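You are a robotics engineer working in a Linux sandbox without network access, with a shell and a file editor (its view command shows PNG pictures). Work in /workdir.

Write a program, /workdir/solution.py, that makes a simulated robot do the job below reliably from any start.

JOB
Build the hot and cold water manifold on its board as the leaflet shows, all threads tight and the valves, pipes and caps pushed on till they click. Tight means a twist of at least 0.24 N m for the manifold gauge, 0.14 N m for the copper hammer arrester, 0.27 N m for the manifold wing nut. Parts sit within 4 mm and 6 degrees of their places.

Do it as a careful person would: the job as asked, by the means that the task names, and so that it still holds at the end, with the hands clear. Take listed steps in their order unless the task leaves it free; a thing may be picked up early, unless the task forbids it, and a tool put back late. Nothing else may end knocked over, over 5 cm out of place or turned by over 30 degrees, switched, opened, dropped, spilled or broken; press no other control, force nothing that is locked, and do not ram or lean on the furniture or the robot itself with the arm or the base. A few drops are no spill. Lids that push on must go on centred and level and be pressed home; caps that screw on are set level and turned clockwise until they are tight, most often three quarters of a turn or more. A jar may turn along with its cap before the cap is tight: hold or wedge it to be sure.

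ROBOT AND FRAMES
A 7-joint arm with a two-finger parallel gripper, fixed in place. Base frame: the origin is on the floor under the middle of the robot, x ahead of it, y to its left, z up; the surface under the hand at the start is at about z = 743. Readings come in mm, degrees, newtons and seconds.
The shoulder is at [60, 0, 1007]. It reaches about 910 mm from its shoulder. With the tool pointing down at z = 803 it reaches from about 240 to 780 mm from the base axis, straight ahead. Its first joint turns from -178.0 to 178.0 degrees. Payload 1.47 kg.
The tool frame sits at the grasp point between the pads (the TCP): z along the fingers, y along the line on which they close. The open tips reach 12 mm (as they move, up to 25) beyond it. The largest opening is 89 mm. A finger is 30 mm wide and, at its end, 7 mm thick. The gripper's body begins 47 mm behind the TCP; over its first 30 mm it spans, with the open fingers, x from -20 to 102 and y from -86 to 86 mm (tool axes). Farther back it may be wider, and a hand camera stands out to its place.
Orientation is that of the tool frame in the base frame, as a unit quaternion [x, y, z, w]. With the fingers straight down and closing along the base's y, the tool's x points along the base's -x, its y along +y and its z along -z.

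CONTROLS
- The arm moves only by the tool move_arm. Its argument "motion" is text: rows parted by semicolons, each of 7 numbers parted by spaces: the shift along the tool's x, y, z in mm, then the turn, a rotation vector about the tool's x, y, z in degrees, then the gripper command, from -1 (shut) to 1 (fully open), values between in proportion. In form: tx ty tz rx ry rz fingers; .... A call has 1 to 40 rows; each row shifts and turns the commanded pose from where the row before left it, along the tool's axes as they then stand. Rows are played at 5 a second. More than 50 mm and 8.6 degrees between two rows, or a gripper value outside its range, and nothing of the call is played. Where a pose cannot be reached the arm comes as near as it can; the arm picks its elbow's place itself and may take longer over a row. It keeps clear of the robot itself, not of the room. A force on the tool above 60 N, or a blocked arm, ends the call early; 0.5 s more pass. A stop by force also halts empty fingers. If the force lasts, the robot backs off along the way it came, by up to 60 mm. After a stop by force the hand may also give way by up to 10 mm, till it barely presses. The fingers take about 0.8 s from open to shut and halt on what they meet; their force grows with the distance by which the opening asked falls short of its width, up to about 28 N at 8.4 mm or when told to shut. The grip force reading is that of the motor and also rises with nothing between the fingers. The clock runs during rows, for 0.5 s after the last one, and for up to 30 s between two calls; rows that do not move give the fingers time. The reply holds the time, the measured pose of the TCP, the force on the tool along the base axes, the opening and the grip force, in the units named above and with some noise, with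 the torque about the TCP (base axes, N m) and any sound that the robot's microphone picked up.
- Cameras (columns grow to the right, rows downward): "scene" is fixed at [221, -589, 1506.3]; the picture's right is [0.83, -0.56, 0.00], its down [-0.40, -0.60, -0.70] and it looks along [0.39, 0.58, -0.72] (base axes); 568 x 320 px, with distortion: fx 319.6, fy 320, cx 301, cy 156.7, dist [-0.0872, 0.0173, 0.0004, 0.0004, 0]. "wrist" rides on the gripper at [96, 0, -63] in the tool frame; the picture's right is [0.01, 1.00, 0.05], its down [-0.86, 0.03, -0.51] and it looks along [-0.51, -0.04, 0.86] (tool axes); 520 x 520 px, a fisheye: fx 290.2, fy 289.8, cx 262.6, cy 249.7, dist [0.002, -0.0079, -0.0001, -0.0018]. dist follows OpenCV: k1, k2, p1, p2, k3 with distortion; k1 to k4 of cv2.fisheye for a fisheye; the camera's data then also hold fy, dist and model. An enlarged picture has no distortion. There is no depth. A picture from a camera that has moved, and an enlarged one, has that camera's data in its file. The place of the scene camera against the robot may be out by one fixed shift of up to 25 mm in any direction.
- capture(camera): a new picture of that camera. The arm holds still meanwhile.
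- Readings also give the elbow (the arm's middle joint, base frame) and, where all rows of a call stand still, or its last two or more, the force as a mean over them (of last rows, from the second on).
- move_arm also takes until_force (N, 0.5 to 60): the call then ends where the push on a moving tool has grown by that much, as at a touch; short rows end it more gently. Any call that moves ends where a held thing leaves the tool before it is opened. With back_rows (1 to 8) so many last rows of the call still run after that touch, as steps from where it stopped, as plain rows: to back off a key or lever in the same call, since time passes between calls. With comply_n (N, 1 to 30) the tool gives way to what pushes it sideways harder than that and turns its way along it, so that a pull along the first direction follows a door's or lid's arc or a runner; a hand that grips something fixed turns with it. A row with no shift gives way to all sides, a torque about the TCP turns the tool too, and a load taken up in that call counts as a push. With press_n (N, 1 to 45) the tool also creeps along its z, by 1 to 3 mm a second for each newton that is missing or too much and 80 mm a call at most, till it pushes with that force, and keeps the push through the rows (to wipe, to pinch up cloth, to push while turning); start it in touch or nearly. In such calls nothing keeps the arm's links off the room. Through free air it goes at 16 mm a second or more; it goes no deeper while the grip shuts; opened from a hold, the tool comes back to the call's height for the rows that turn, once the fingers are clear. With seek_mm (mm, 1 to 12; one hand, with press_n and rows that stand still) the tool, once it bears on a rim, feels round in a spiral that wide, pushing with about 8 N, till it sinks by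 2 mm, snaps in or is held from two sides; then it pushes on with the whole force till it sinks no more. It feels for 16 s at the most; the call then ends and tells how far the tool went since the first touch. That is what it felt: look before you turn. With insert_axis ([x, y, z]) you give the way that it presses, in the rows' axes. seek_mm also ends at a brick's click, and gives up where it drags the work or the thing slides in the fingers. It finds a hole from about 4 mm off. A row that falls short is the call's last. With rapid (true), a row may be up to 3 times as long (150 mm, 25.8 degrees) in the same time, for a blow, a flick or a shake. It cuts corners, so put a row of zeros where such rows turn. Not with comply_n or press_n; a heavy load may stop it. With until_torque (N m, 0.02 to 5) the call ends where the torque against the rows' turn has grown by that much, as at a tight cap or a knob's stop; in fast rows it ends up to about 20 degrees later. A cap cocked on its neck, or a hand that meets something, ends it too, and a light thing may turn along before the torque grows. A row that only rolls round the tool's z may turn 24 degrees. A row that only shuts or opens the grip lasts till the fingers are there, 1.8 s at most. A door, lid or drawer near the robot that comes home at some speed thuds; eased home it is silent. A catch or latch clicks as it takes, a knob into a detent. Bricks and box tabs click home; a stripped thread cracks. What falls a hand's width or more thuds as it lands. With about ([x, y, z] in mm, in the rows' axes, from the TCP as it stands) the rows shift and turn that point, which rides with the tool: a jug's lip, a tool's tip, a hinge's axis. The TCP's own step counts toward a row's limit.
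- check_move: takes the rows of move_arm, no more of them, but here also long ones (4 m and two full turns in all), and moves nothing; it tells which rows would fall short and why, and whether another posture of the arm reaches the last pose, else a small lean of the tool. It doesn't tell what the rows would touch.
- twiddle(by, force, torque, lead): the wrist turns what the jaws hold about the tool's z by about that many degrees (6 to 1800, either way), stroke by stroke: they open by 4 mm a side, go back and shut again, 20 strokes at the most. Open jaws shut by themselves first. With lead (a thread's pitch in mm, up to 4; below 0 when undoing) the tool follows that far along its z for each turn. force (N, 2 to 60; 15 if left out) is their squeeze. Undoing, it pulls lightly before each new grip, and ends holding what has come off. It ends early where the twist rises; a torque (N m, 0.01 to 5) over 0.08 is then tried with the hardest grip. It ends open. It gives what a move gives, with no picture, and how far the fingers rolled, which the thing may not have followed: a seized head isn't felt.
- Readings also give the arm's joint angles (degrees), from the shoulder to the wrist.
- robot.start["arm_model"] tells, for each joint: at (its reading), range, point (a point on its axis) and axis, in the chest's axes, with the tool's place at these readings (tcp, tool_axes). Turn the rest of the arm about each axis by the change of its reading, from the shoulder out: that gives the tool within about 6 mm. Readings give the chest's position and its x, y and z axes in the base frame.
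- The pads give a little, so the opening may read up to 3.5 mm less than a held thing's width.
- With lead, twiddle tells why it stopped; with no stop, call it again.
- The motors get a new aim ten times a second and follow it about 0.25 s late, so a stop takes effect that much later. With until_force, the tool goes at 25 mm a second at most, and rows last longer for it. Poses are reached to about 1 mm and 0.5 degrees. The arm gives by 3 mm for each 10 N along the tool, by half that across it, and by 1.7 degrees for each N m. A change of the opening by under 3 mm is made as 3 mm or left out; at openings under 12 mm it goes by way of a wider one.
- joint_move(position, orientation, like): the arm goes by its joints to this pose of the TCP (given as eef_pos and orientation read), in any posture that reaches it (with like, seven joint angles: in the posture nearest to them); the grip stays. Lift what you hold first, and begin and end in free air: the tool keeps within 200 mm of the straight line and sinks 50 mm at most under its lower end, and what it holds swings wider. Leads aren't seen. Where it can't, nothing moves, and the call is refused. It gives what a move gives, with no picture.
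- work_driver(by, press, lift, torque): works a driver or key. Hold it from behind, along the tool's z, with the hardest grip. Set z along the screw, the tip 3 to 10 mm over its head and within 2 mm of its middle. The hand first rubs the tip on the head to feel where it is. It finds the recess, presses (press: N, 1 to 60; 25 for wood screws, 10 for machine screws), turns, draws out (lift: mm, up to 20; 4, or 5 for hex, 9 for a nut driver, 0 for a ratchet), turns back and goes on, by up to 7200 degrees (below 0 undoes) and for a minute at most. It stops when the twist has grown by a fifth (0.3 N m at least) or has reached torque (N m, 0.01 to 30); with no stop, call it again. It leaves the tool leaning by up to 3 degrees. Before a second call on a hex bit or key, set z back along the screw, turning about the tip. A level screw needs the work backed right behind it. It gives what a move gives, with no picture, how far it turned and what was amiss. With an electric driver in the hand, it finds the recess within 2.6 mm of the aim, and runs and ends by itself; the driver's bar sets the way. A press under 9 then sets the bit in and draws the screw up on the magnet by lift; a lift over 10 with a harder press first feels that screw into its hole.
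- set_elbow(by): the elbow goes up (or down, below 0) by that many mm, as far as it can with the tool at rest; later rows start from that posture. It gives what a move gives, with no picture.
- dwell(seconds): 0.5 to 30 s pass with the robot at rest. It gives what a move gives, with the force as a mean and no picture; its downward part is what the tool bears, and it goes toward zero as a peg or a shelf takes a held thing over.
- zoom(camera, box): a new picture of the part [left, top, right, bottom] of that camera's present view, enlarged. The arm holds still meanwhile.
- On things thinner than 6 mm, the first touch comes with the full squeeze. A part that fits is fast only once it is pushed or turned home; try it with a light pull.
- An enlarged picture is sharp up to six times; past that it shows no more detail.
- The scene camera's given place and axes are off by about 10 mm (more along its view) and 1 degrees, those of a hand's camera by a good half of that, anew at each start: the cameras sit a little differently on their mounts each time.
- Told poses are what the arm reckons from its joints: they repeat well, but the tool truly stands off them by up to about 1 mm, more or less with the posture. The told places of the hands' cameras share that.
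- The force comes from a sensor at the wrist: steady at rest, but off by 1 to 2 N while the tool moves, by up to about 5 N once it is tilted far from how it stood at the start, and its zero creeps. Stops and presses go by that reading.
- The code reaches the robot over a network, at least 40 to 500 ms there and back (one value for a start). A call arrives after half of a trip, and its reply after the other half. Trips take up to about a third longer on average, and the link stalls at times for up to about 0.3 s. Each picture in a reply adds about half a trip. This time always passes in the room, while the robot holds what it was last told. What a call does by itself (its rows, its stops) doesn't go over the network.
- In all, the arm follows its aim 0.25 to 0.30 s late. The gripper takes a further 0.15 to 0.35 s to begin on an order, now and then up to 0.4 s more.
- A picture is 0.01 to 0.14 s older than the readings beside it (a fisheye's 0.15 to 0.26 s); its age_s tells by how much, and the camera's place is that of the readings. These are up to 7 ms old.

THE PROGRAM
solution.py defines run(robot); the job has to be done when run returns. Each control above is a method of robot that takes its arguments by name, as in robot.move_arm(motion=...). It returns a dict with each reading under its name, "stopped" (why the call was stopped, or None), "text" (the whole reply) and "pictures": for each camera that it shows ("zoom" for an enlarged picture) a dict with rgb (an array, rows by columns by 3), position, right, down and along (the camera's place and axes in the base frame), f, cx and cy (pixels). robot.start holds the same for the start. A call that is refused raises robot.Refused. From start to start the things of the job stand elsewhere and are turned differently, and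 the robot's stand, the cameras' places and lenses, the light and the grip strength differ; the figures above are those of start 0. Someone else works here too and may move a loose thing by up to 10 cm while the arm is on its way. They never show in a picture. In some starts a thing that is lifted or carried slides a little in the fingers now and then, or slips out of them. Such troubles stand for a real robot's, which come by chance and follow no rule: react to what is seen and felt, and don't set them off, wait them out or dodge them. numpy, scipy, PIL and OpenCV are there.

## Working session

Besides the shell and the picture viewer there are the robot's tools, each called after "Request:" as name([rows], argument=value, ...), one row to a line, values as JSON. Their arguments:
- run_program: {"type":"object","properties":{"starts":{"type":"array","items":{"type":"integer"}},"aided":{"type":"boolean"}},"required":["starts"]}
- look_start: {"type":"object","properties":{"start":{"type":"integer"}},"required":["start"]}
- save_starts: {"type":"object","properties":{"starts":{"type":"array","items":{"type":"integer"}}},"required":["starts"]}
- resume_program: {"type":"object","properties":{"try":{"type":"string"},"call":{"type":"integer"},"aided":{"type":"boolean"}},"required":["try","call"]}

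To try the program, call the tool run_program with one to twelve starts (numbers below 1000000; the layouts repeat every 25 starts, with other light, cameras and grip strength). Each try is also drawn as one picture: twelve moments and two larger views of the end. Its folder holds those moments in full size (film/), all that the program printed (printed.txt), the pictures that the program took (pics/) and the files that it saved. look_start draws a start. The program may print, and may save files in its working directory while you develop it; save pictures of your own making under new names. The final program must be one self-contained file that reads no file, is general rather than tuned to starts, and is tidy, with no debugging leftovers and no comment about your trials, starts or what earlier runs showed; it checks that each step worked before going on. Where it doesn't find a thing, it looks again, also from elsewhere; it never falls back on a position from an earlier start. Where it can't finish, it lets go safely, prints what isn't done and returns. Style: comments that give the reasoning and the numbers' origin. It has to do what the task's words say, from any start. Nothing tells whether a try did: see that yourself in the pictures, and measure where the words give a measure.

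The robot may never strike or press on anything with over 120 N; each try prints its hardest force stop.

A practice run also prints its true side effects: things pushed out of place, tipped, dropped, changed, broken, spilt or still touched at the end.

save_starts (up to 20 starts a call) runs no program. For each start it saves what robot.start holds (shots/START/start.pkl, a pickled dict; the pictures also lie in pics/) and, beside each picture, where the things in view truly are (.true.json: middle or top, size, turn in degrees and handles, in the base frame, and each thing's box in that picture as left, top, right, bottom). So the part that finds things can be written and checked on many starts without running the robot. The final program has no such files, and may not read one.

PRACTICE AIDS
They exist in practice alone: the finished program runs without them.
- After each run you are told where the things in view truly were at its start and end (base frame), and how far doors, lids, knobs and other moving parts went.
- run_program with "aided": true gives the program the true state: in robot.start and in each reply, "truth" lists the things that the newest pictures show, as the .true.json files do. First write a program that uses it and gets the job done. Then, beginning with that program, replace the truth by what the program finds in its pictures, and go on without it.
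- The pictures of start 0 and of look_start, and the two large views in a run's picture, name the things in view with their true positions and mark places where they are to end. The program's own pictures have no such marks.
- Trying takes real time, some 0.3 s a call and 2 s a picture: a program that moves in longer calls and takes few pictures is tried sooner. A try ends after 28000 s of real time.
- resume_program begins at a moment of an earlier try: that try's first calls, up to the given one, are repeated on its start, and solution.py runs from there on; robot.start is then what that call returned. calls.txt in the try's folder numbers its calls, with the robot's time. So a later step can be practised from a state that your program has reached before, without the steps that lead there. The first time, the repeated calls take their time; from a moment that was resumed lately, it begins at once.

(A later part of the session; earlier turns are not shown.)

View /workdir/tmp/a.png

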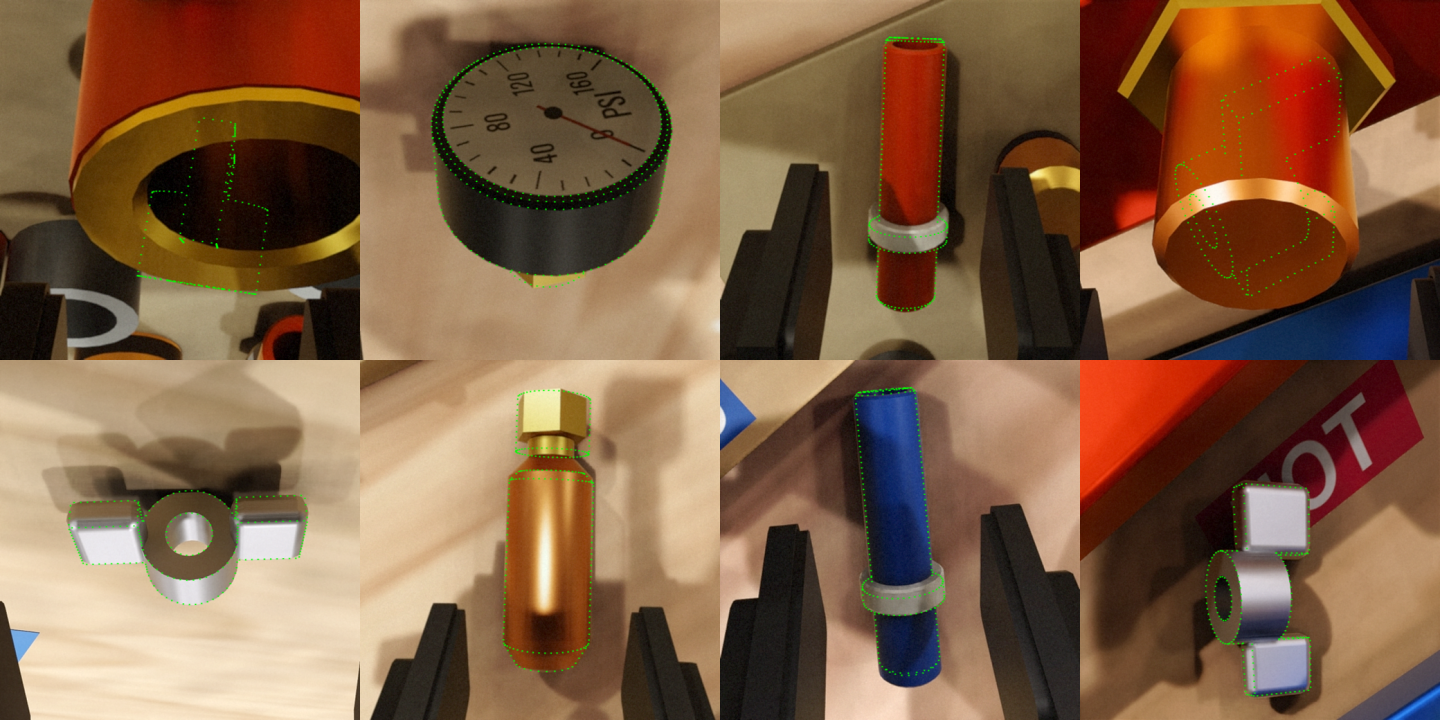

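```bash
cd /workdir && wc -l src/*.py && cat src/e_bench.py
```

```text
  197 src/a_head.py
  174 src/b_kit.py
  346 src/c_vision.py
  213 src/d_hand.py
  337 src/e_bench.py
  419 src/f_job.py
  104 src/z_dev.py
 1790 total
# ------------------------------------------------------------------------------ the bench

Grasp = namedtuple("Grasp", "pose width")


class Part:
    """A thing of some kind, where it was last seen."""

    def __init__(self, kind, frame):
        self.kind, self.shape, self.frame = kind, kind.shape, frame
        self.rivals = []  # The ways in which it may lie, with their merit, as a search saw them.

    @property
    def middle(self):
        return self.frame(self.shape.middle)

    @property
    def points(self):
        return self.frame(np.vstack([self.shape.skin, self.shape.corners]))

    @property
    def solids(self):
        turned = [(planes[:, :3] @ self.frame.R.T, planes[:, 3]) for planes in self.shape.solids]
        return [np.c_[normals, offsets - normals @ self.frame.p] for normals, offsets in turned]

    @property
    def standing(self):
        return self.frame.tilt < 10

    def refit(self, guesses, views, blockers):
        """Takes the frame that fits the views best, and tells how well. A part that seems to
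        stand is held to stand straight, unless a tilt fits clearly better."""
        score, self.frame = best_fit(self.shape, guesses, views, (3, 3, 3, 6, 6, 8), blockers)
        if self.frame.tilt < 25:
            plumb = Frame(self.middle, turn(z=self.frame.yaw)) @ Frame(-self.shape.middle)
            straight, plumb = best_fit(self.shape, [plumb], views, (3, 3, 3, 0, 0, 8), blockers)
            if straight > 0.85 * score:
                self.frame = plumb
        self.find_handle(views, blockers)
        return agreement(self.shape, self.frame, views, blockers)

    def find_handle(self, views, blockers):
        """Turns a valve about its axis to where its handle shows; its body hardly tells."""
        handle, blockers = self.shape.handle, blockers + self.solids[:-1]
        if handle:
            best = max((self.frame @ Frame(R=turn(z=spin)) for spin in range(0, 360, 6)),
                       key=lambda f: sum(likeness(handle, f, v, blockers, 1) or 0 for v in views))
            spin, = adjust(handle, views, lambda x, _: best @ Frame(R=turn(z=x[0])), [4], FINE,
                           blockers)
            self.frame = best @ Frame(R=turn(z=spin))

    def overlaps(self, other):
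        apart = np.linalg.norm(self.middle - other.middle)
        if "rack" in (self.kind.name, other.kind.name) or apart > self.shape.radius + other.shape.radius:
            return False
        return apart < 12 or min(outside(self.points, other.solids).min(),
                                 outside(other.points, self.solids).min()) < -3

    def pinch(self, tips):
        """The grasp with the fingertips at that frame, but centred on what lies between them."""
        x, y, z = (tips.inverse() @ self.frame)(self.shape.points).T
        y = y[(abs(x) < 15) & (abs(y) < FULLY_OPEN / 2) & (z < 0) & (z > -37)]
        low, high = y.min(initial=0), y.max(initial=0)
        tcp = Frame((0, (low + high) / 2, -fingertip(high - low)))
        return Grasp(pose_of(tips @ tcp), high - low)

    def grasps(self):
        return list(self.standing_grasps() if self.standing else self.lying_grasps())

    def standing_grasps(self):
        """Grasps from above. To reach a far part the tool leans about the line on which the
        fingers close, which keeps the pads flat on the part."""
        for yaw in self.kind.grips:
            for lean in sorted(range(-34, 35, 2), key=abs):
                R = self.frame.R @ turn(z=yaw) @ DOWN @ turn(y=lean)
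                dip = 15 * abs(R[2, 0])  # Of the fingertips' lower corners.
                pads = self.frame(UP * (max(self.kind.tips, 2.5 + dip) + 12))
                grasp = self.pinch(Frame(pads + 12 * R[:, 2], R))
                if in_reach(shifted(grasp.pose, 45 * UP)):
                    yield grasp
                    break

    def lying_grasps(self):
        """Grasps across or along a fallen part, with the fingertips at most 2 over its floor."""
        ahead = bearing(self.frame.R[:, 2 if self.frame.tilt < 160 else 0])
        floor = self.points[:, 2].min() + 2
        for yaw, lean, share in product(range(0, 360, 90), range(-60, 61, 12), (0.5, 0.7, 0.9)):
            R = turn(z=ahead + yaw) @ DOWN @ turn(y=lean)
            pads = self.frame(UP * share * self.shape.height)
            depth = min(12, (floor + 15 * abs(R[2, 0]) - pads[2]) / R[2, 2])
            pose, width = grasp = self.pinch(Frame(pads + depth * R[:, 2], R))
            if (depth > 0 and 4 < width < 72 and in_reach(pose) and in_reach(shifted(pose, 45 * UP))
                    and frame_of(pose)(np.vstack(hand_solids(width)))[:, 2].min() > floor - 0.5):
                yield grasp

    def best_rest(self, width):
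        """For a held part: its frame on a floor at the origin, as near upright as it gets
        before the hand meets that floor or leans by 80 degrees."""
        tool = self.frame.inverse()
        hand, lean = tool(np.vstack(hand_solids(width + 9))), swing(tool.R[:, 2], -UP)
        for tilt in np.arange(max(np.linalg.norm(lean) - 80, 0), 180, 3):
            R = turn(*unit(lean) * tilt)
            low = (self.shape.corners @ R[2]).min()
            if (hand @ R[2]).min() > low + 1.5:
                break
        return Frame(-low * UP, R)


def around(points, margin):
    """Points that enclose the given ones with a margin."""
    return (np.reshape(points, (-1, 1, 3)) + margin * np.r_[np.eye(3), -np.eye(3)]).reshape(-1, 3)


class Bench:
    """Knows what stands where, and takes the hand from place to place clear of it."""

    # Points to look from, in the board's frame: they cover the bench to both sides and in front.
    LOOKOUTS = [(-125, 0), (-125, -190), (-115, -350), (55, -350), (75, -210), (40, 0),
                (55, 200), (55, 350), (-100, 350), (-110, 190)]

    def __init__(self, hand):
        self.hand = hand
        self.loose, self.fitted, self.held = [], {}, None  # The held part is in the tool frame.
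        self.released = None  # The present step's part, where it has left the hand.
        self.bumps = np.zeros((0, 3))  # Where the fingers met something that was not seen.
        hand.correction, self.board, self.scale = self.find_board()
        self.table = self.board.p[2] - BOARD_THICK * self.scale
        self.kinds = kit(self.scale)
        self.fitted["board"] = Part(Kind("board", board_shape(self.scale)), self.board)
        self.fences = np.zeros((0, 3))
        self.survey((0, 0), self.standing_ways)
        self.fences = self.make_fences()

    def find_board(self):
        """Looks at the board from all sides. Turns of the wrist tell where the camera sits on
        it, shifts tell the board's size, and leans tell the camera's place along the tool."""
        hand, height = self.hand, 743 + BOARD_THICK  # The task's rough height, as a first guess.
        hand.settle(np.r_[540, 0, height + 240, 180, 0, 0])

        def stand(eye, yaw, lean=(0, 0)):
            pose = np.r_[0, 0, 0, yaw, lean]
            hand.go(reachable(shifted(pose, eye - frame_of(pose)(hand.eye))), still=0)
            hand.settle(hand.aim)
            hand.wait(3)

        for x, y in ((620, 0), (560, 150), (560, -150), (480, 0)):
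            stand(np.array([x, y, height + 290]), 180, (0, -19))
            wide, close = [hand.picture()], []
            labels = find_labels(wide[0], height)
            if labels is None:
                continue
            board = Frame(labels[0], turn(z=bearing(labels[0] - labels[1]))) @ Frame(-LABELS[0])
            for eye, yaw, lean in (((0, 110, 250), 270, 0), ((0, -40, 260), 270, 25),
                                   ((40, 120, 230), 200, 0), ((40, -120, 230), 160, 0),
                                   ((0, -110, 250), 90, 0), ((0, 40, 260), 90, -25)):
                stand(board(eye), yaw, (lean, 0))
                wide.append(hand.picture())
                close += [hand.close_up(board(block(span(85), (side * 90, side * 165), [10])))
                          for side in (-1, 1) if yaw in (90, 270) or side * eye[1] > 0]
            try:
                return calibrate(wide, close, height)
            except Mishap as mishap:
                print(f"Looking for the board again: {mishap}.")
        raise Mishap("the board was not found")

    def make_fences(self):
        """Points on the nearest places that the leaflet and other people's things may take.

        The leaflet stands behind the board and leans back by 30 degrees; to the sides, whatever
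        lies beyond the outermost part of the kit is not ours.
        """
        ys = [self.board.inverse()(part.middle)[1] for part in self.loose] + [-200, 200]
        card = [(105 + 0.57 * z, y, z) for y in range(-220, 221, 20) for z in range(0, 280, 15)]
        others = [(x, y, z) for x in range(-280, 280, 20) for z in range(0, 81, 20)
                  for gap in range(50, 170, 20) for y in (min(ys) - gap, max(ys) + gap)]
        return self.board(card + others) - UP * BOARD_THICK

    @property
    def parts(self):
        return [*self.fitted.values(), *self.loose]

    def obstacles(self, *ignored):
        return np.vstack([self.bumps] + [part.points for part in self.parts if part not in ignored])

    def blockers(self, point, *ignored):
        """The solids that may hide something at the point from the camera."""
        return [solid for part in self.parts if part not in ignored
                and np.linalg.norm((part.middle - point)[:2]) < part.shape.radius + 60
                for solid in part.solids]

    def missing(self, kind):
        return kind.count - sum(part.kind is kind for part in self.parts)

    def survey(self, shift, ways):
        spots = self.board(np.c_[np.add(self.LOOKOUTS, shift), np.zeros(len(self.LOOKOUTS))])
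        self.search(self.look_down(spots), self.board((-70, 0, 0)), (330, 530), [ways])

    def search_near(self, point):
        """Searches a little farther around the point than a thing may have been moved."""
        spots = point + np.array([[-75, 0, 0], [0, 85, 0], [60, 0, 0], [0, -85, 0]])
        spots[:, 0] = np.clip(spots[:, 0], 370, self.board.p[0] + 90)  # From robot to leaflet.
        self.search(self.look_down(spots), point, (135, 135), [self.lying_ways, self.odd_ways])

    def look_down(self, spots):
        views = []
        self.hand.width = FULLY_OPEN
        for spot in spots:
            # Leaned like this, the camera has the spot in the middle of its free view.
            self.stand_over(spot, np.r_[0, 0, self.table + 170, 180, 0, -19])
            views.append(self.hand.picture())
        return views

    def turns(self, kind, tilts):
        step = min(20, 380 / kind.shape.radius)  # The ends are then off by 3 mm at most.
        return [turn(z=self.board.yaw + yaw) @ turn(*tilt) for tilt in tilts
                for yaw in np.arange(0, 360 if sum(tilt) % 180 else max(kind.period, 1), step)]

    def standing_ways(self, kind):
        """The turns and floors of a part that stands on the bench or on a tray."""
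        return self.turns(kind, [(0, 0)]), self.table + self.scale * np.r_[0, TRAY_THICK]

    def lying_ways(self, kind):
        """Those of a part on any of its faces, on the board too."""
        return (self.turns(kind, [(0, 0), *kind.falls]),
                self.table + self.scale * np.r_[0, TRAY_THICK, BOARD_THICK])

    def odd_ways(self, kind):
        """Those of a part that lies on others or leans against them."""
        if kind.shape.radius > 55:
            tilts = [(0, 0), *kind.falls, *lathe((12, 0), sides=4)[:, :2]]
        else:
            tilts = [(tilt, 0) for tilt in (0, 25, 50, 70, 90, 110, 130, 155, 180)]
        return self.turns(kind, tilts), self.table + np.arange(0, 64, 7)

    def search(self, views, middle, half, rounds):
        """Forgets the parts that are gone from the views, and finds the missing ones in them."""
        for part in list(self.loose):
            near = nearest_views(views, part.middle, 4)
            if len(near) > 1 and part.kind.grips and agreement(
                    part.shape, part.frame, near, self.blockers(part.middle, part)) < RECOGNISED:
                self.loose.remove(part)
        area, found = (*span(half[0], middle[0]), *span(half[1], middle[1])), []
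        for ways in rounds:
            for kind in filter(self.missing, self.kinds.values()):
                for guess in proposals(kind.shape, *ways(kind), views, area, 4 * kind.count + 16):
                    part = Part(kind, guess)
                    near = nearest_views(views, part.middle, 4)
                    if near and not any(map(part.overlaps, self.parts)):
                        # What is seen only at a slant is more easily mistaken.
                        steep = unit(near[0].camera.p - part.middle)[2]
                        score = part.refit([guess], near, self.blockers(guess.p))
                        found.append((score * steep * self.support(part), part))
            # A doubtful find waits for the next round, which may explain it better.
            least = RECOGNISED if ways is rounds[-1] else 2 * RECOGNISED
            found.sort(key=lambda entry: -entry[0])
            for score, part in found:
                if (score > least and self.missing(part.kind)
                        and not any(map(part.overlaps, self.parts))):
                    self.loose.append(part)
                    for merit, other in found:
                        if (merit > 0.6 * score and other.kind is part.kind and other.overlaps(part)
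                                and all(other.frame.R[:, 2] @ frame.R[:, 2] < 0.9
                                        for _, frame in part.rivals)):
                            part.rivals.append((merit, other.frame))

    def support(self, part):
        """1 for a part that rests on something, down to 0.5 if it would float or be sunk."""
        low = part.points[:, 2].min() - self.table
        others = self.fitted["board"].solids + self.blockers(part.middle, part)
        gaps = [low, low - TRAY_THICK * self.scale, outside(part.points, others).min()]
        return 1 - 0.5 * ramp(np.abs(gaps).min(), 2, 6)

    def safe_height(self, start, goal):
        """The height of the TCP at which the hand and its load pass over all on the way."""
        things = np.vstack([self.obstacles(), self.fences[self.fences[:, 2] < self.table + 85]])
        solids = hand_solids(self.hand.opening) + hand_solids(max(self.hand.width, 20))
        solids += [self.held.points] if self.held else []
        height = 0
        for pose in np.linspace(start, goal, 12):
            distance = np.linalg.norm(things[:, :2] - pose[:2], axis=1)
            for solid in solids:
                points = solid @ frame_of(pose).R.T
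                near = distance < np.linalg.norm(points[:, :2], axis=1).max() + 40
                top = things[near, 2].max(initial=self.table + 40)
                height = max(height, top + 20 - points[:, 2].min())
        return height

    def travel(self, goal):
        """Goes up and across to the goal, or to a safe height over it."""
        hand, way = self.hand, [self.hand.aim, goal]
        if abs(goal[3] - hand.aim[3]) > 30 or abs(goal[1] - hand.aim[1]) > 110:
            # Turns and long ways keep away from the leaflet, and a load goes round the work.
            back = -150 if self.held else 20
            way[1:1] = [shifted(pose, self.board.R[:, 0]
                                * min(0, back - self.board.inverse()(pose[:3])[0])) for pose in way]
        legs = [self.safe_height(a, b) for a, b in zip(way, way[1:])]
        heights = np.maximum([0] + legs, legs + [0])
        hand.go(*[reachable(shifted(pose, UP * max(0, height - pose[2])))
                  for pose, height in zip(way, heights)], still=4)
        if abs(hand.reply["joint angles"][2]) > 12:
            hand.settle(hand.aim)

    def stand_over(self, point, pose):
        """Keeps the pose's attitude and least height, and puts the camera right over the point."""
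        self.travel(shifted(pose, (point - frame_of(pose)(self.hand.eye)) * [1, 1, 0]))

    def crowding(self, pose, opening, things):
        """A cost for a hand that comes down to the pose: 0 if it clears everything by 10 mm."""
        solids, cost = [faces(solid) for solid in hand_solids(opening)], 0
        far = 150 + 3 * np.linalg.norm(pose[4:])
        for points, weight in ((things, 1.0), (self.fences, 0.2)):
            points = points[np.linalg.norm(points[:, :2] - pose[:2], axis=1) < far]
            points = points[points[:, 2] > pose[2] - 32]
            gap = min(outside(frame_of(shifted(pose, UP * up)).inverse()(points), solids)
                      .min(initial=10) for up in (0, 25))
            cost += weight * (10 - gap) ** 2
        return cost

    def free_place(self):
        """The pose at which the held part is best set down, in front of the board."""
        held, things, options = self.held, self.obstacles(), []
        rest = held.best_rest(self.hand.opening)
        for x, y in product((-160, -210), range(-180, 181, 60)):
            spot = self.board((x, y, -BOARD_THICK * self.scale))
            room = min(np.linalg.norm(things[:, :2] - spot[:2], axis=1).min() - held.shape.radius, 70)
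            for yaw in range(0, 360, 20):
                pose = pose_of(Frame(spot, turn(z=yaw)) @ rest @ held.frame.inverse())
                if in_reach(pose) and in_reach(shifted(pose, 150 * UP)):
                    strain = abs(posture(pose)[0][4:] - (0, 80, 0)) @ (0.1, 0.3, 0.1)
                    options.append((strain - room, pose))
        if not options:
            raise Mishap("there is no place to set the part down")
        options.sort(key=lambda option: option[0])
        return min(options[:40], key=lambda option: option[0] + self.crowding(
            option[1], self.hand.opening + 30, things))[1]
```

```bash
cd /workdir && cat src/f_job.py
```

```text
# -------------------------------------------------------------------------------- the job

class Job:
    """Fits the parts one by one, and checks each."""

    ROOM = 12.0  # How much wider than a part the fingers come down around it.

    def __init__(self, hand):
        self.hand, self.bench = hand, Bench(hand)
        self.scale = self.bench.scale

    def do(self, step):
        """Does one step, with new tries after a mishap; the last one is raised."""
        self.bench.released = None
        for tries_left in reversed(range(10)):
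            try:
                part = self.follow_up(step)
                if not part:
                    self.pick(step)
                    part = self.insert(step)
                if step.joint == "screw":
                    self.screw(step, part)
                elif step.joint == "push" and not self.clicked():
                    self.push_with_fingertips(step)
                self.check(step)
                return
            except Mishap as mishap:
                self.let_go()
                if not tries_left:
                    raise
                print(f"{step.name}: {mishap}; trying again.")

    def follow_up(self, step):
        """Sees what became of a part that has left the hand. Gives it if it is on its way into
        its seat; if not, it is searched for, to be picked up anew."""
        bench, part = self.bench, self.bench.released
        if part:
            near = np.linalg.norm((part.middle - self.seat(step).p)[:2]) < 20
            bench.released = self.look_at_seat(step) if near else None
            if not bench.released:
                bench.search_near(part.middle)
        return bench.released

    def seat(self, step):
        """Where the part belongs: upright, and plumb under the mouth that it has to enter."""
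        base = self.bench.fitted[step.base].frame
        mouth = base(self.scale * (step.seat + step.travel * UP))
        return Frame(mouth - self.scale * step.travel * UP, turn(z=base.yaw + step.yaw))

    def seat_poses(self, step, grip):
        """The hand's poses that put a part, held at the frame grip, into its seat."""
        period = self.bench.kinds[step.kind].period
        seat, poses = self.seat(step), []
        for yaw in range(0, 360, period if period and step.joint != "screw" else 15):
            pose = pose_of(seat.moved(0, UP * yaw) @ grip.inverse())
            if in_reach(shifted(pose, 55 * UP)):
                poses.append(pose)
        return poses

    def seat_cost(self, step, pose, width, things):
        # A screw is set on with the wrist wound back, ready for its first stroke.
        wound = pose[3] - easy_yaw(pose) - 60 * (step.joint == "screw")
        return (self.bench.crowding(pose, width + 8, things)
                + abs(wound) * (5 if step.joint == "screw" else 0.02))

    def grasp_cost(self, step, part, grasp, things):
        """Low for an easy grasp with room for the hand, here and where the part goes next."""
        pose, width = grasp
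        held = Part(part.kind, frame_of(pose).inverse() @ part.frame)
        cost = (self.bench.crowding(pose, width + self.ROOM, things) + 0.6 * width
                + 0.7 * np.linalg.norm(pose[4:]) + ((pose[3] - easy_yaw(pose)) / 80) ** 4)
        if not part.standing:  # The larger it is, the straighter it has to be set down.
            return cost + held.best_rest(width).tilt * part.shape.radius / 12
        ends = self.seat_poses(step, held.frame)
        if len(ends) == 1:
            cost += self.seat_cost(step, ends[0], width, things)
        return cost if ends else np.inf

    def choose(self, step, parts):
        """The best of the parts to take, and the grasp for it."""
        options = []
        for part in parts:
            things = self.bench.obstacles(part)
            options += [(self.grasp_cost(step, part, grasp, things), part, grasp)
                        for grasp in part.grasps()]
        cost, *best = min(options, key=lambda option: option[0], default=[np.inf])
        if cost == np.inf:
            raise Mishap(f"no {step.kind} can be reached")
        return best

    def find(self, name):
        """The loose parts of a kind; fallen ones go first, as they may lie in the way of the
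        work. If none is known, the whole bench is searched again from other places."""
        for shift in (None, (20, 45), (-60, -45)):
            if shift:
                self.bench.survey(shift, self.bench.lying_ways)
            parts = [part for part in self.bench.loose if part.kind.name == name]
            if parts:
                return [part for part in parts if not part.standing] or parts
        raise Mishap(f"no {name} was found")

    def confirm(self, part, views):
        """Measures a loose part on close views. If it has been moved, it is searched for."""
        blockers, before, fits = self.bench.blockers(part.middle, part), part.middle, []
        shifts = [0, *lathe((4, 0), sides=6), *lathe((8, 0), sides=12), 7 * UP, -7 * UP]
        for merit, frame in part.rivals:
            score = part.refit([frame.moved(shift) for shift in shifts], views, blockers)
            fits.append((merit * score, part.frame))
        part.frame = max(fits, key=lambda entry: entry[0])[1]
        if min(agreement(part.shape, part.frame, [view], blockers) for view in views) < CONFIRMED:
            self.bench.loose.remove(part)
            self.bench.search_near(before)
            raise Mishap("the part is not where it was")

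    def pick(self, step):
        """Looks at a part from above and from close by, grips it and lifts it."""
        hand, bench = self.hand, self.bench
        part, (pose, width) = self.choose(step, self.find(step.kind))
        hand.width = width + self.ROOM
        bench.stand_over(part.middle, np.r_[pose[:3] + 60 * UP, pose[3], 0, 0])
        views = [hand.close_up(around(part.points, 12))]
        self.confirm(part, views)
        pose, width = self.choose(step, [part])[1]
        hand.width = width + self.ROOM
        over = UP * (part.points[:, 2].max() + 38 - pose[2])  # The fingertips just over its top.
        bench.travel(shifted(pose, over))
        self.lower(reachable(shifted(pose, over)))
        hand.go(hand.aim)
        views.append(hand.close_up(around(part.points, 10)))
        self.confirm(part, views)
        grasps = [grasp for grasp in part.grasps() if abs(grasp.pose - pose).max() < 12]
        if not grasps:
            raise Mishap("the part lies otherwise than it seemed")
        pose, width = min(grasps, key=lambda grasp: np.linalg.norm(grasp.pose - pose))
        hand.go(reachable(shifted(pose, over - 3 * UP)), still=1)
        self.lower(pose)
        hand.grip(0)
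        bench.loose.remove(part)
        if hand.opening < 4 or part.standing and abs(hand.opening - width) > 3.5:
            bench.released = part
            raise Mishap("the fingers did not close on the part")
        grip = frame_of(pose).inverse() @ part.frame
        off = (hand.frame.inverse() @ part.frame).p - grip.p
        bench.held = Part(part.kind, grip.moved(off * [1, 0, 1]))  # The fingers centre it along y.
        hand.go(shifted(pose, 40 * UP), step=8, still=0)
        if not part.standing:
            raise Mishap("the part has to be stood up first")

    def release(self):
        hand, bench = self.hand, self.bench
        bench.released, bench.held = Part(bench.held.kind, hand.frame @ bench.held.frame), None
        hand.grip(hand.opening + 9)
        hand.resync()

    def lower(self, pose):
        """Takes the empty hand down, and remembers the place if something is in the way."""
        hand = self.hand
        if np.linalg.norm((pose - hand.aim)[:3]) > 1 and hand.feel(pose, 5, step=5):
            tips = block([0], span(hand.opening / 2 + 4), [fingertip(hand.opening)])
            self.bench.bumps = np.vstack([self.bench.bumps, hand.frame(tips)])
            raise Mishap("the fingers met something on their way down")

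    def rise(self, height=45):
        """Draws the hand back along its fingers, so that they lift nothing when they lean."""
        back = -height * frame_of(self.hand.aim).R[:, 2]
        self.hand.go(reachable(shifted(self.hand.aim, back)), step=10, still=0)

    def measure_grip(self):
        """Measures how the held part sits in the fingers, where it may have slid or swung."""
        held = self.bench.held
        views = [self.hand.close_up(self.hand.frame(around(held.points, 8))).from_hand()]
        steady = fit(held.shape, held.frame, views, (0.4, 0.3, 0.5, 0.2, 0.5, 0.5), (1, 1) + FINE)
        pinch = Frame((0, 0, 10))
        swings = np.arange(-4, 5) * min(6, 200 / held.shape.radius)
        guesses = [pinch.moved((x, 0, z), (0, angle, 0)) @ pinch.inverse() @ held.frame
                   for x in range(-9, 10, 3) for z in range(-6, 25, 3) for angle in swings]
        score, slid = best_fit(held.shape, guesses, views, (3, 0.3, 3, 0.2, 5, 0.5), tries=5)
        if score < CONFIRMED:
            raise Mishap("the part does not sit in the hand as it should")
        held.frame = slid if score > 1.15 * agreement(held.shape, steady, views) else steady

    def insert(self, step):
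        """Carries the held part to its seat, enters it, starts its joint and lets go."""
        hand, bench = self.hand, self.bench
        base, travel = bench.fitted[step.base], step.travel * self.scale
        things = bench.obstacles()

        def best_pose(near=None):
            poses = self.seat_poses(step, bench.held.frame)
            if not poses:
                raise Mishap("the part cannot be fitted as it is held")
            return min(poses, key=lambda pose: self.seat_cost(step, pose, hand.opening, things)
                       if near is None else abs(pose[3] - near[3]))

        def look_at_base():
            mouth = self.seat(step)(travel * UP)
            view = hand.close_up(around(mouth - 15 * UP, min(base.shape.radius / 3 + 15, 65)))
            view.fingers += Part(bench.held.kind, view.tool @ bench.held.frame).solids
            return view

        pose = best_pose()
        views = []
        if step.base != "board":  # The board is fixed, and known from the calibration.
            bench.stand_over(self.seat(step).p, pose)
            views.append(look_at_base())
        bench.travel(shifted(pose, UP * (travel + 28)))
        hand.heard = ""
        for _ in range(4):
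            hand.go(shifted(pose, UP * (travel + 28)), step=10)
            self.measure_grip()
            if views:
                views[1:] = [look_at_base()]
                tilt = 0.1 if "trunk" in step.base else 1.0
                base.frame = fit(base.shape, base.frame, views, (1, 1, 0.5, tilt, tilt, 0.3),
                                 (1.2, 1) + FINE, bench.blockers(self.seat(step).p, base))
            pose = best_pose(pose)
            if self.enter(step, pose):
                break
        else:
            self.rise(30)
            raise Mishap("the part does not go into its seat")
        pose[:3] = hand.pose[:3]
        if step.joint == "screw":
            self.start_thread(step, pose)
        elif step.joint == "push":
            self.push(pose, 28)  # Beyond that the part slides in the fingers.
        self.release()
        if step.joint != "screw":
            self.rise()
        return bench.released

    def enter(self, step, pose):
        """Lowers the held part toward the seated pose; tells whether it went in.

        A nut has less play than the arm has errors. A part that lands on the rim is therefore
        rubbed round in growing circles, so lightly that it does not tilt in the fingers.
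        """
        hand, travel, radius = self.hand, step.travel * self.scale, 0.0
        hand.go(shifted(pose, UP * (travel + 8)), step=8, still=2)
        hand.go(shifted(pose, UP * (travel + 3)), still=2)
        if hand.feel(shifted(pose, UP * (travel - 4)), 3.5, step=1):
            rim = np.r_[pose[:2], hand.pose[2], pose[3:]]
            while hand.pose[2] - pose[2] > travel - 3.5:
                if hand.pose[2] < rim[2] - 0.7:
                    rim[:3], radius = hand.pose[:3], 0.0
                radius += 0.35
                if radius > 2.5 or rim[2] - pose[2] > travel + 3:
                    return False
                hand.bear_down(rim, 3.5, radius)
            pose = np.r_[hand.pose[:2], pose[2:]]
            hand.bear_down(np.r_[hand.pose[:3], pose[3:]], 0)
        hand.feel(shifted(pose, -3 * UP), 4, step=2)
        return hand.pose[2] - pose[2] < step.slack * self.scale

    def clicked(self):
        return "snap" in self.hand.heard or "click" in self.hand.heard

    def push(self, pose, most):
        """Pushes down ever harder until the joint clicks or the force is reached, then eases."""
        hand, pose, rest = self.hand, pose.copy(), min(self.hand.force[2], 0)
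        for force in range(8, int(1.4 * most), 3):
            if self.clicked() or hand.force[2] - rest > most:
                break
            hand.bear_down(pose, force)
            pose[2] = hand.pose[2]
        hand.bear_down(pose, 0)

    def push_with_fingertips(self, step):
        """Presses on the part's top with the shut hand, harder than a grip can."""
        hand, bench = self.hand, self.bench
        top = self.seat(step)(UP * bench.kinds[step.kind].shape.height)
        things = bench.obstacles()
        pose = min((np.r_[top + UP * fingertip(0), easy_yaw(top) + yaw, 0, 0]
                    for yaw in (0, -45, 45, -90, 90)), key=lambda p: bench.crowding(p, 0, things))
        bench.travel(shifted(pose, 25 * UP))
        hand.grip(0)
        hand.go(shifted(pose, 22 * UP), step=10)
        if not hand.feel(shifted(pose, -5 * UP), 4, step=2):
            raise Mishap("the part is not in its seat")
        self.push(np.r_[pose[:2], hand.pose[2], pose[3:]], 46)  # Such fits take 42 N at most.
        self.rise()
        if not self.clicked():
            print(f"{step.name}: pushed with full force, but no click was heard.")

    def start_thread(self, step, pose):
        """A third of a turn under a light push, about the part's axis however it is held."""
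        hand, axis = self.hand, Frame(self.seat(step).p)
        held_at = axis.inverse() @ frame_of(pose)
        poses = [pose_of(axis.moved(-3 * UP, -angle * UP) @ held_at) for angle in range(0, 121, 6)]
        hand.play([row for p in poses for row in hand.rows_to(p, 10, 8)], until_torque=0.15)
        hand.resync()

    def screw(self, step, part):
        """Runs the part down its thread in strokes of the wrist, then tightens it."""
        hand, kind, seat = self.hand, part.kind, self.seat(step)
        winged, wings = kind.period > 0, part.frame.yaw
        wide = 2 * np.linalg.norm(kind.shape.corners[:, :2], axis=1).max() + 10
        seated, width = Part(kind, seat).pinch(seat @ Frame(UP * kind.tips, DOWN))
        seated = seated[:3]
        first, last = easy_yaw(seated) + 160, easy_yaw(seated) - (20 if winged else 90)
        left = np.clip(part.frame.p[2] - seat.p[2], 0, step.slack)  # The pitch is 1.35.
        hand.grip(wide)
        if np.linalg.norm(hand.aim[:2] - seated[:2]) > 20:
            self.bench.travel(np.r_[seated + UP * 30, hand.aim[3], 0, 0])
            self.lower(np.r_[seated + UP * (left + 2), hand.aim[3], 0, 0])
        for _ in range(20):
            # The wings have to lie between the pads again, so a nut is taken half a turn back.
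            yaw = first + 5 - (first + 5 - wings) % 180 if winged else first
            hand.go(np.r_[seated + UP * (left + 2), hand.aim[3], 0, 0], still=0)
            hand.roll(yaw - hand.aim[3])
            hand.go(np.r_[seated + UP * left, yaw, 0, 0], still=1)
            hand.grip(0)
            if abs(hand.opening - width) > 3.5:
                raise Mishap("the fingers did not close on the part")
            # Slow near the end, so that the stop comes before the twist is too much.
            met = hand.roll(last - yaw, 16 if left > 2 else 5, until_torque=0.1)
            left = max(left - 1.35 * self.scale * (yaw - hand.pose[3]) / 360, 0)
            tight = met and self.tighten(step, 3 if winged else 1)
            wings = hand.pose[3]
            hand.grip(wide)
            if met:
                hand.resync()
            if tight:
                self.rise()
                return
        raise Mishap("the thread does not get tight")

    def tighten(self, step, angle):
        """Turns on in small steps until the part holds clearly more than the twist asked for."""
        hand = self.hand
        for _ in range(60):
            if hand.aim[3] < easy_yaw(hand.aim) - 165:
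                break
            hand.roll(-angle, 1.6, still=1)
            if hand.twist > step.torque + 0.13:
                hand.wait()
                if hand.twist > step.torque + 0.07:
                    return True
        return False

    def look_at_seat(self, step):
        """The part that is seen to have entered the step's seat, or None."""
        hand, bench, seat = self.hand, self.bench, self.seat(step)
        kind = bench.kinds[step.kind]
        points = Part(kind, seat).points
        pose = np.r_[seat.p[:2], points[:, 2].max() + 50, hand.aim[3], 0, 0]
        if np.linalg.norm((pose - hand.aim)[:2]) > 40:
            pose[3] = easy_yaw(pose)
        bench.travel(pose)
        views = [hand.close_up(around(points, 10))]
        bench.stand_over(seat.p, pose)
        views.append(hand.close_up(around(points, 10)))
        spins = range(0, kind.period, 12) if kind.period and step.joint == "screw" else [0]
        guesses = [seat.moved(UP * up, UP * spin) for up in np.arange(0, step.travel, 3)
                   for spin in spins]
        score, frame = best_fit(kind.shape, guesses, views, (1.5, 1.5, 3, 1, 1, 5),
                                bench.blockers(seat.p))
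        part, off = Part(kind, frame), frame.p - seat.p
        part.find_handle(views, bench.blockers(seat.p))
        if score > CONFIRMED and np.linalg.norm(off[:2]) < 2.5 and off[2] < step.slack:
            return part
        return None

    def check(self, step):
        """Sees that the part is well within the 4 mm and 6 degrees allowed; squares it if not."""
        hand, seat = self.hand, self.seat(step)
        for _ in range(3):
            part = self.look_at_seat(step)
            if not part or np.linalg.norm(part.frame.p - seat.p) > 3 or part.frame.tilt > 4:
                raise Mishap("the part is not home in its seat")
            askew = wrap(part.frame.yaw - seat.yaw, part.kind.period or 1)
            if step.joint == "screw" or abs(askew) < 3:
                self.bench.fitted[step.name] = part
                return
            pose, width = self.choose(step, [part])[1]
            hand.width = width + 8
            self.bench.travel(pose)
            self.lower(pose)
            hand.grip(0)
            hand.roll(-askew, 2, still=2, until_torque=0.4)
            hand.grip(width + 8)
            self.rise()
        raise Mishap("the part stays askew")

    def let_go(self):
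        """Frees the hand after a mishap; a part that it still holds is set down on the bench."""
        hand, bench = self.hand, self.bench
        for _ in range(3):
            with suppress(Mishap):
                hand.wait()
                hand.resync()
                if bench.held and hand.opening > 4:
                    self.set_down()
                break
        with suppress(Mishap):
            if bench.held:
                self.release()
            elif hand.width == 0:
                hand.grip(hand.opening + 9)
            self.rise()

    def set_down(self):
        hand, pose = self.hand, self.bench.free_place()
        self.bench.travel(shifted(pose, 25 * UP))
        if not hand.feel(shifted(pose, 6 * UP), 4, step=5):
            hand.feel(shifted(pose, -15 * UP), 3, step=1.5)


def run(robot):
    steps = leaflet()
    try:
        job = Job(Hand(robot))
        while steps:
            job.do(steps[0])
            steps.pop(0)
        job.rise(80)
    except (Mishap, robot.Refused) as mishap:
        print(f"Stopped: {mishap}.")
    print(f"Not done: {', '.join(step.name for step in steps)}." if steps else "The job is done.")
```

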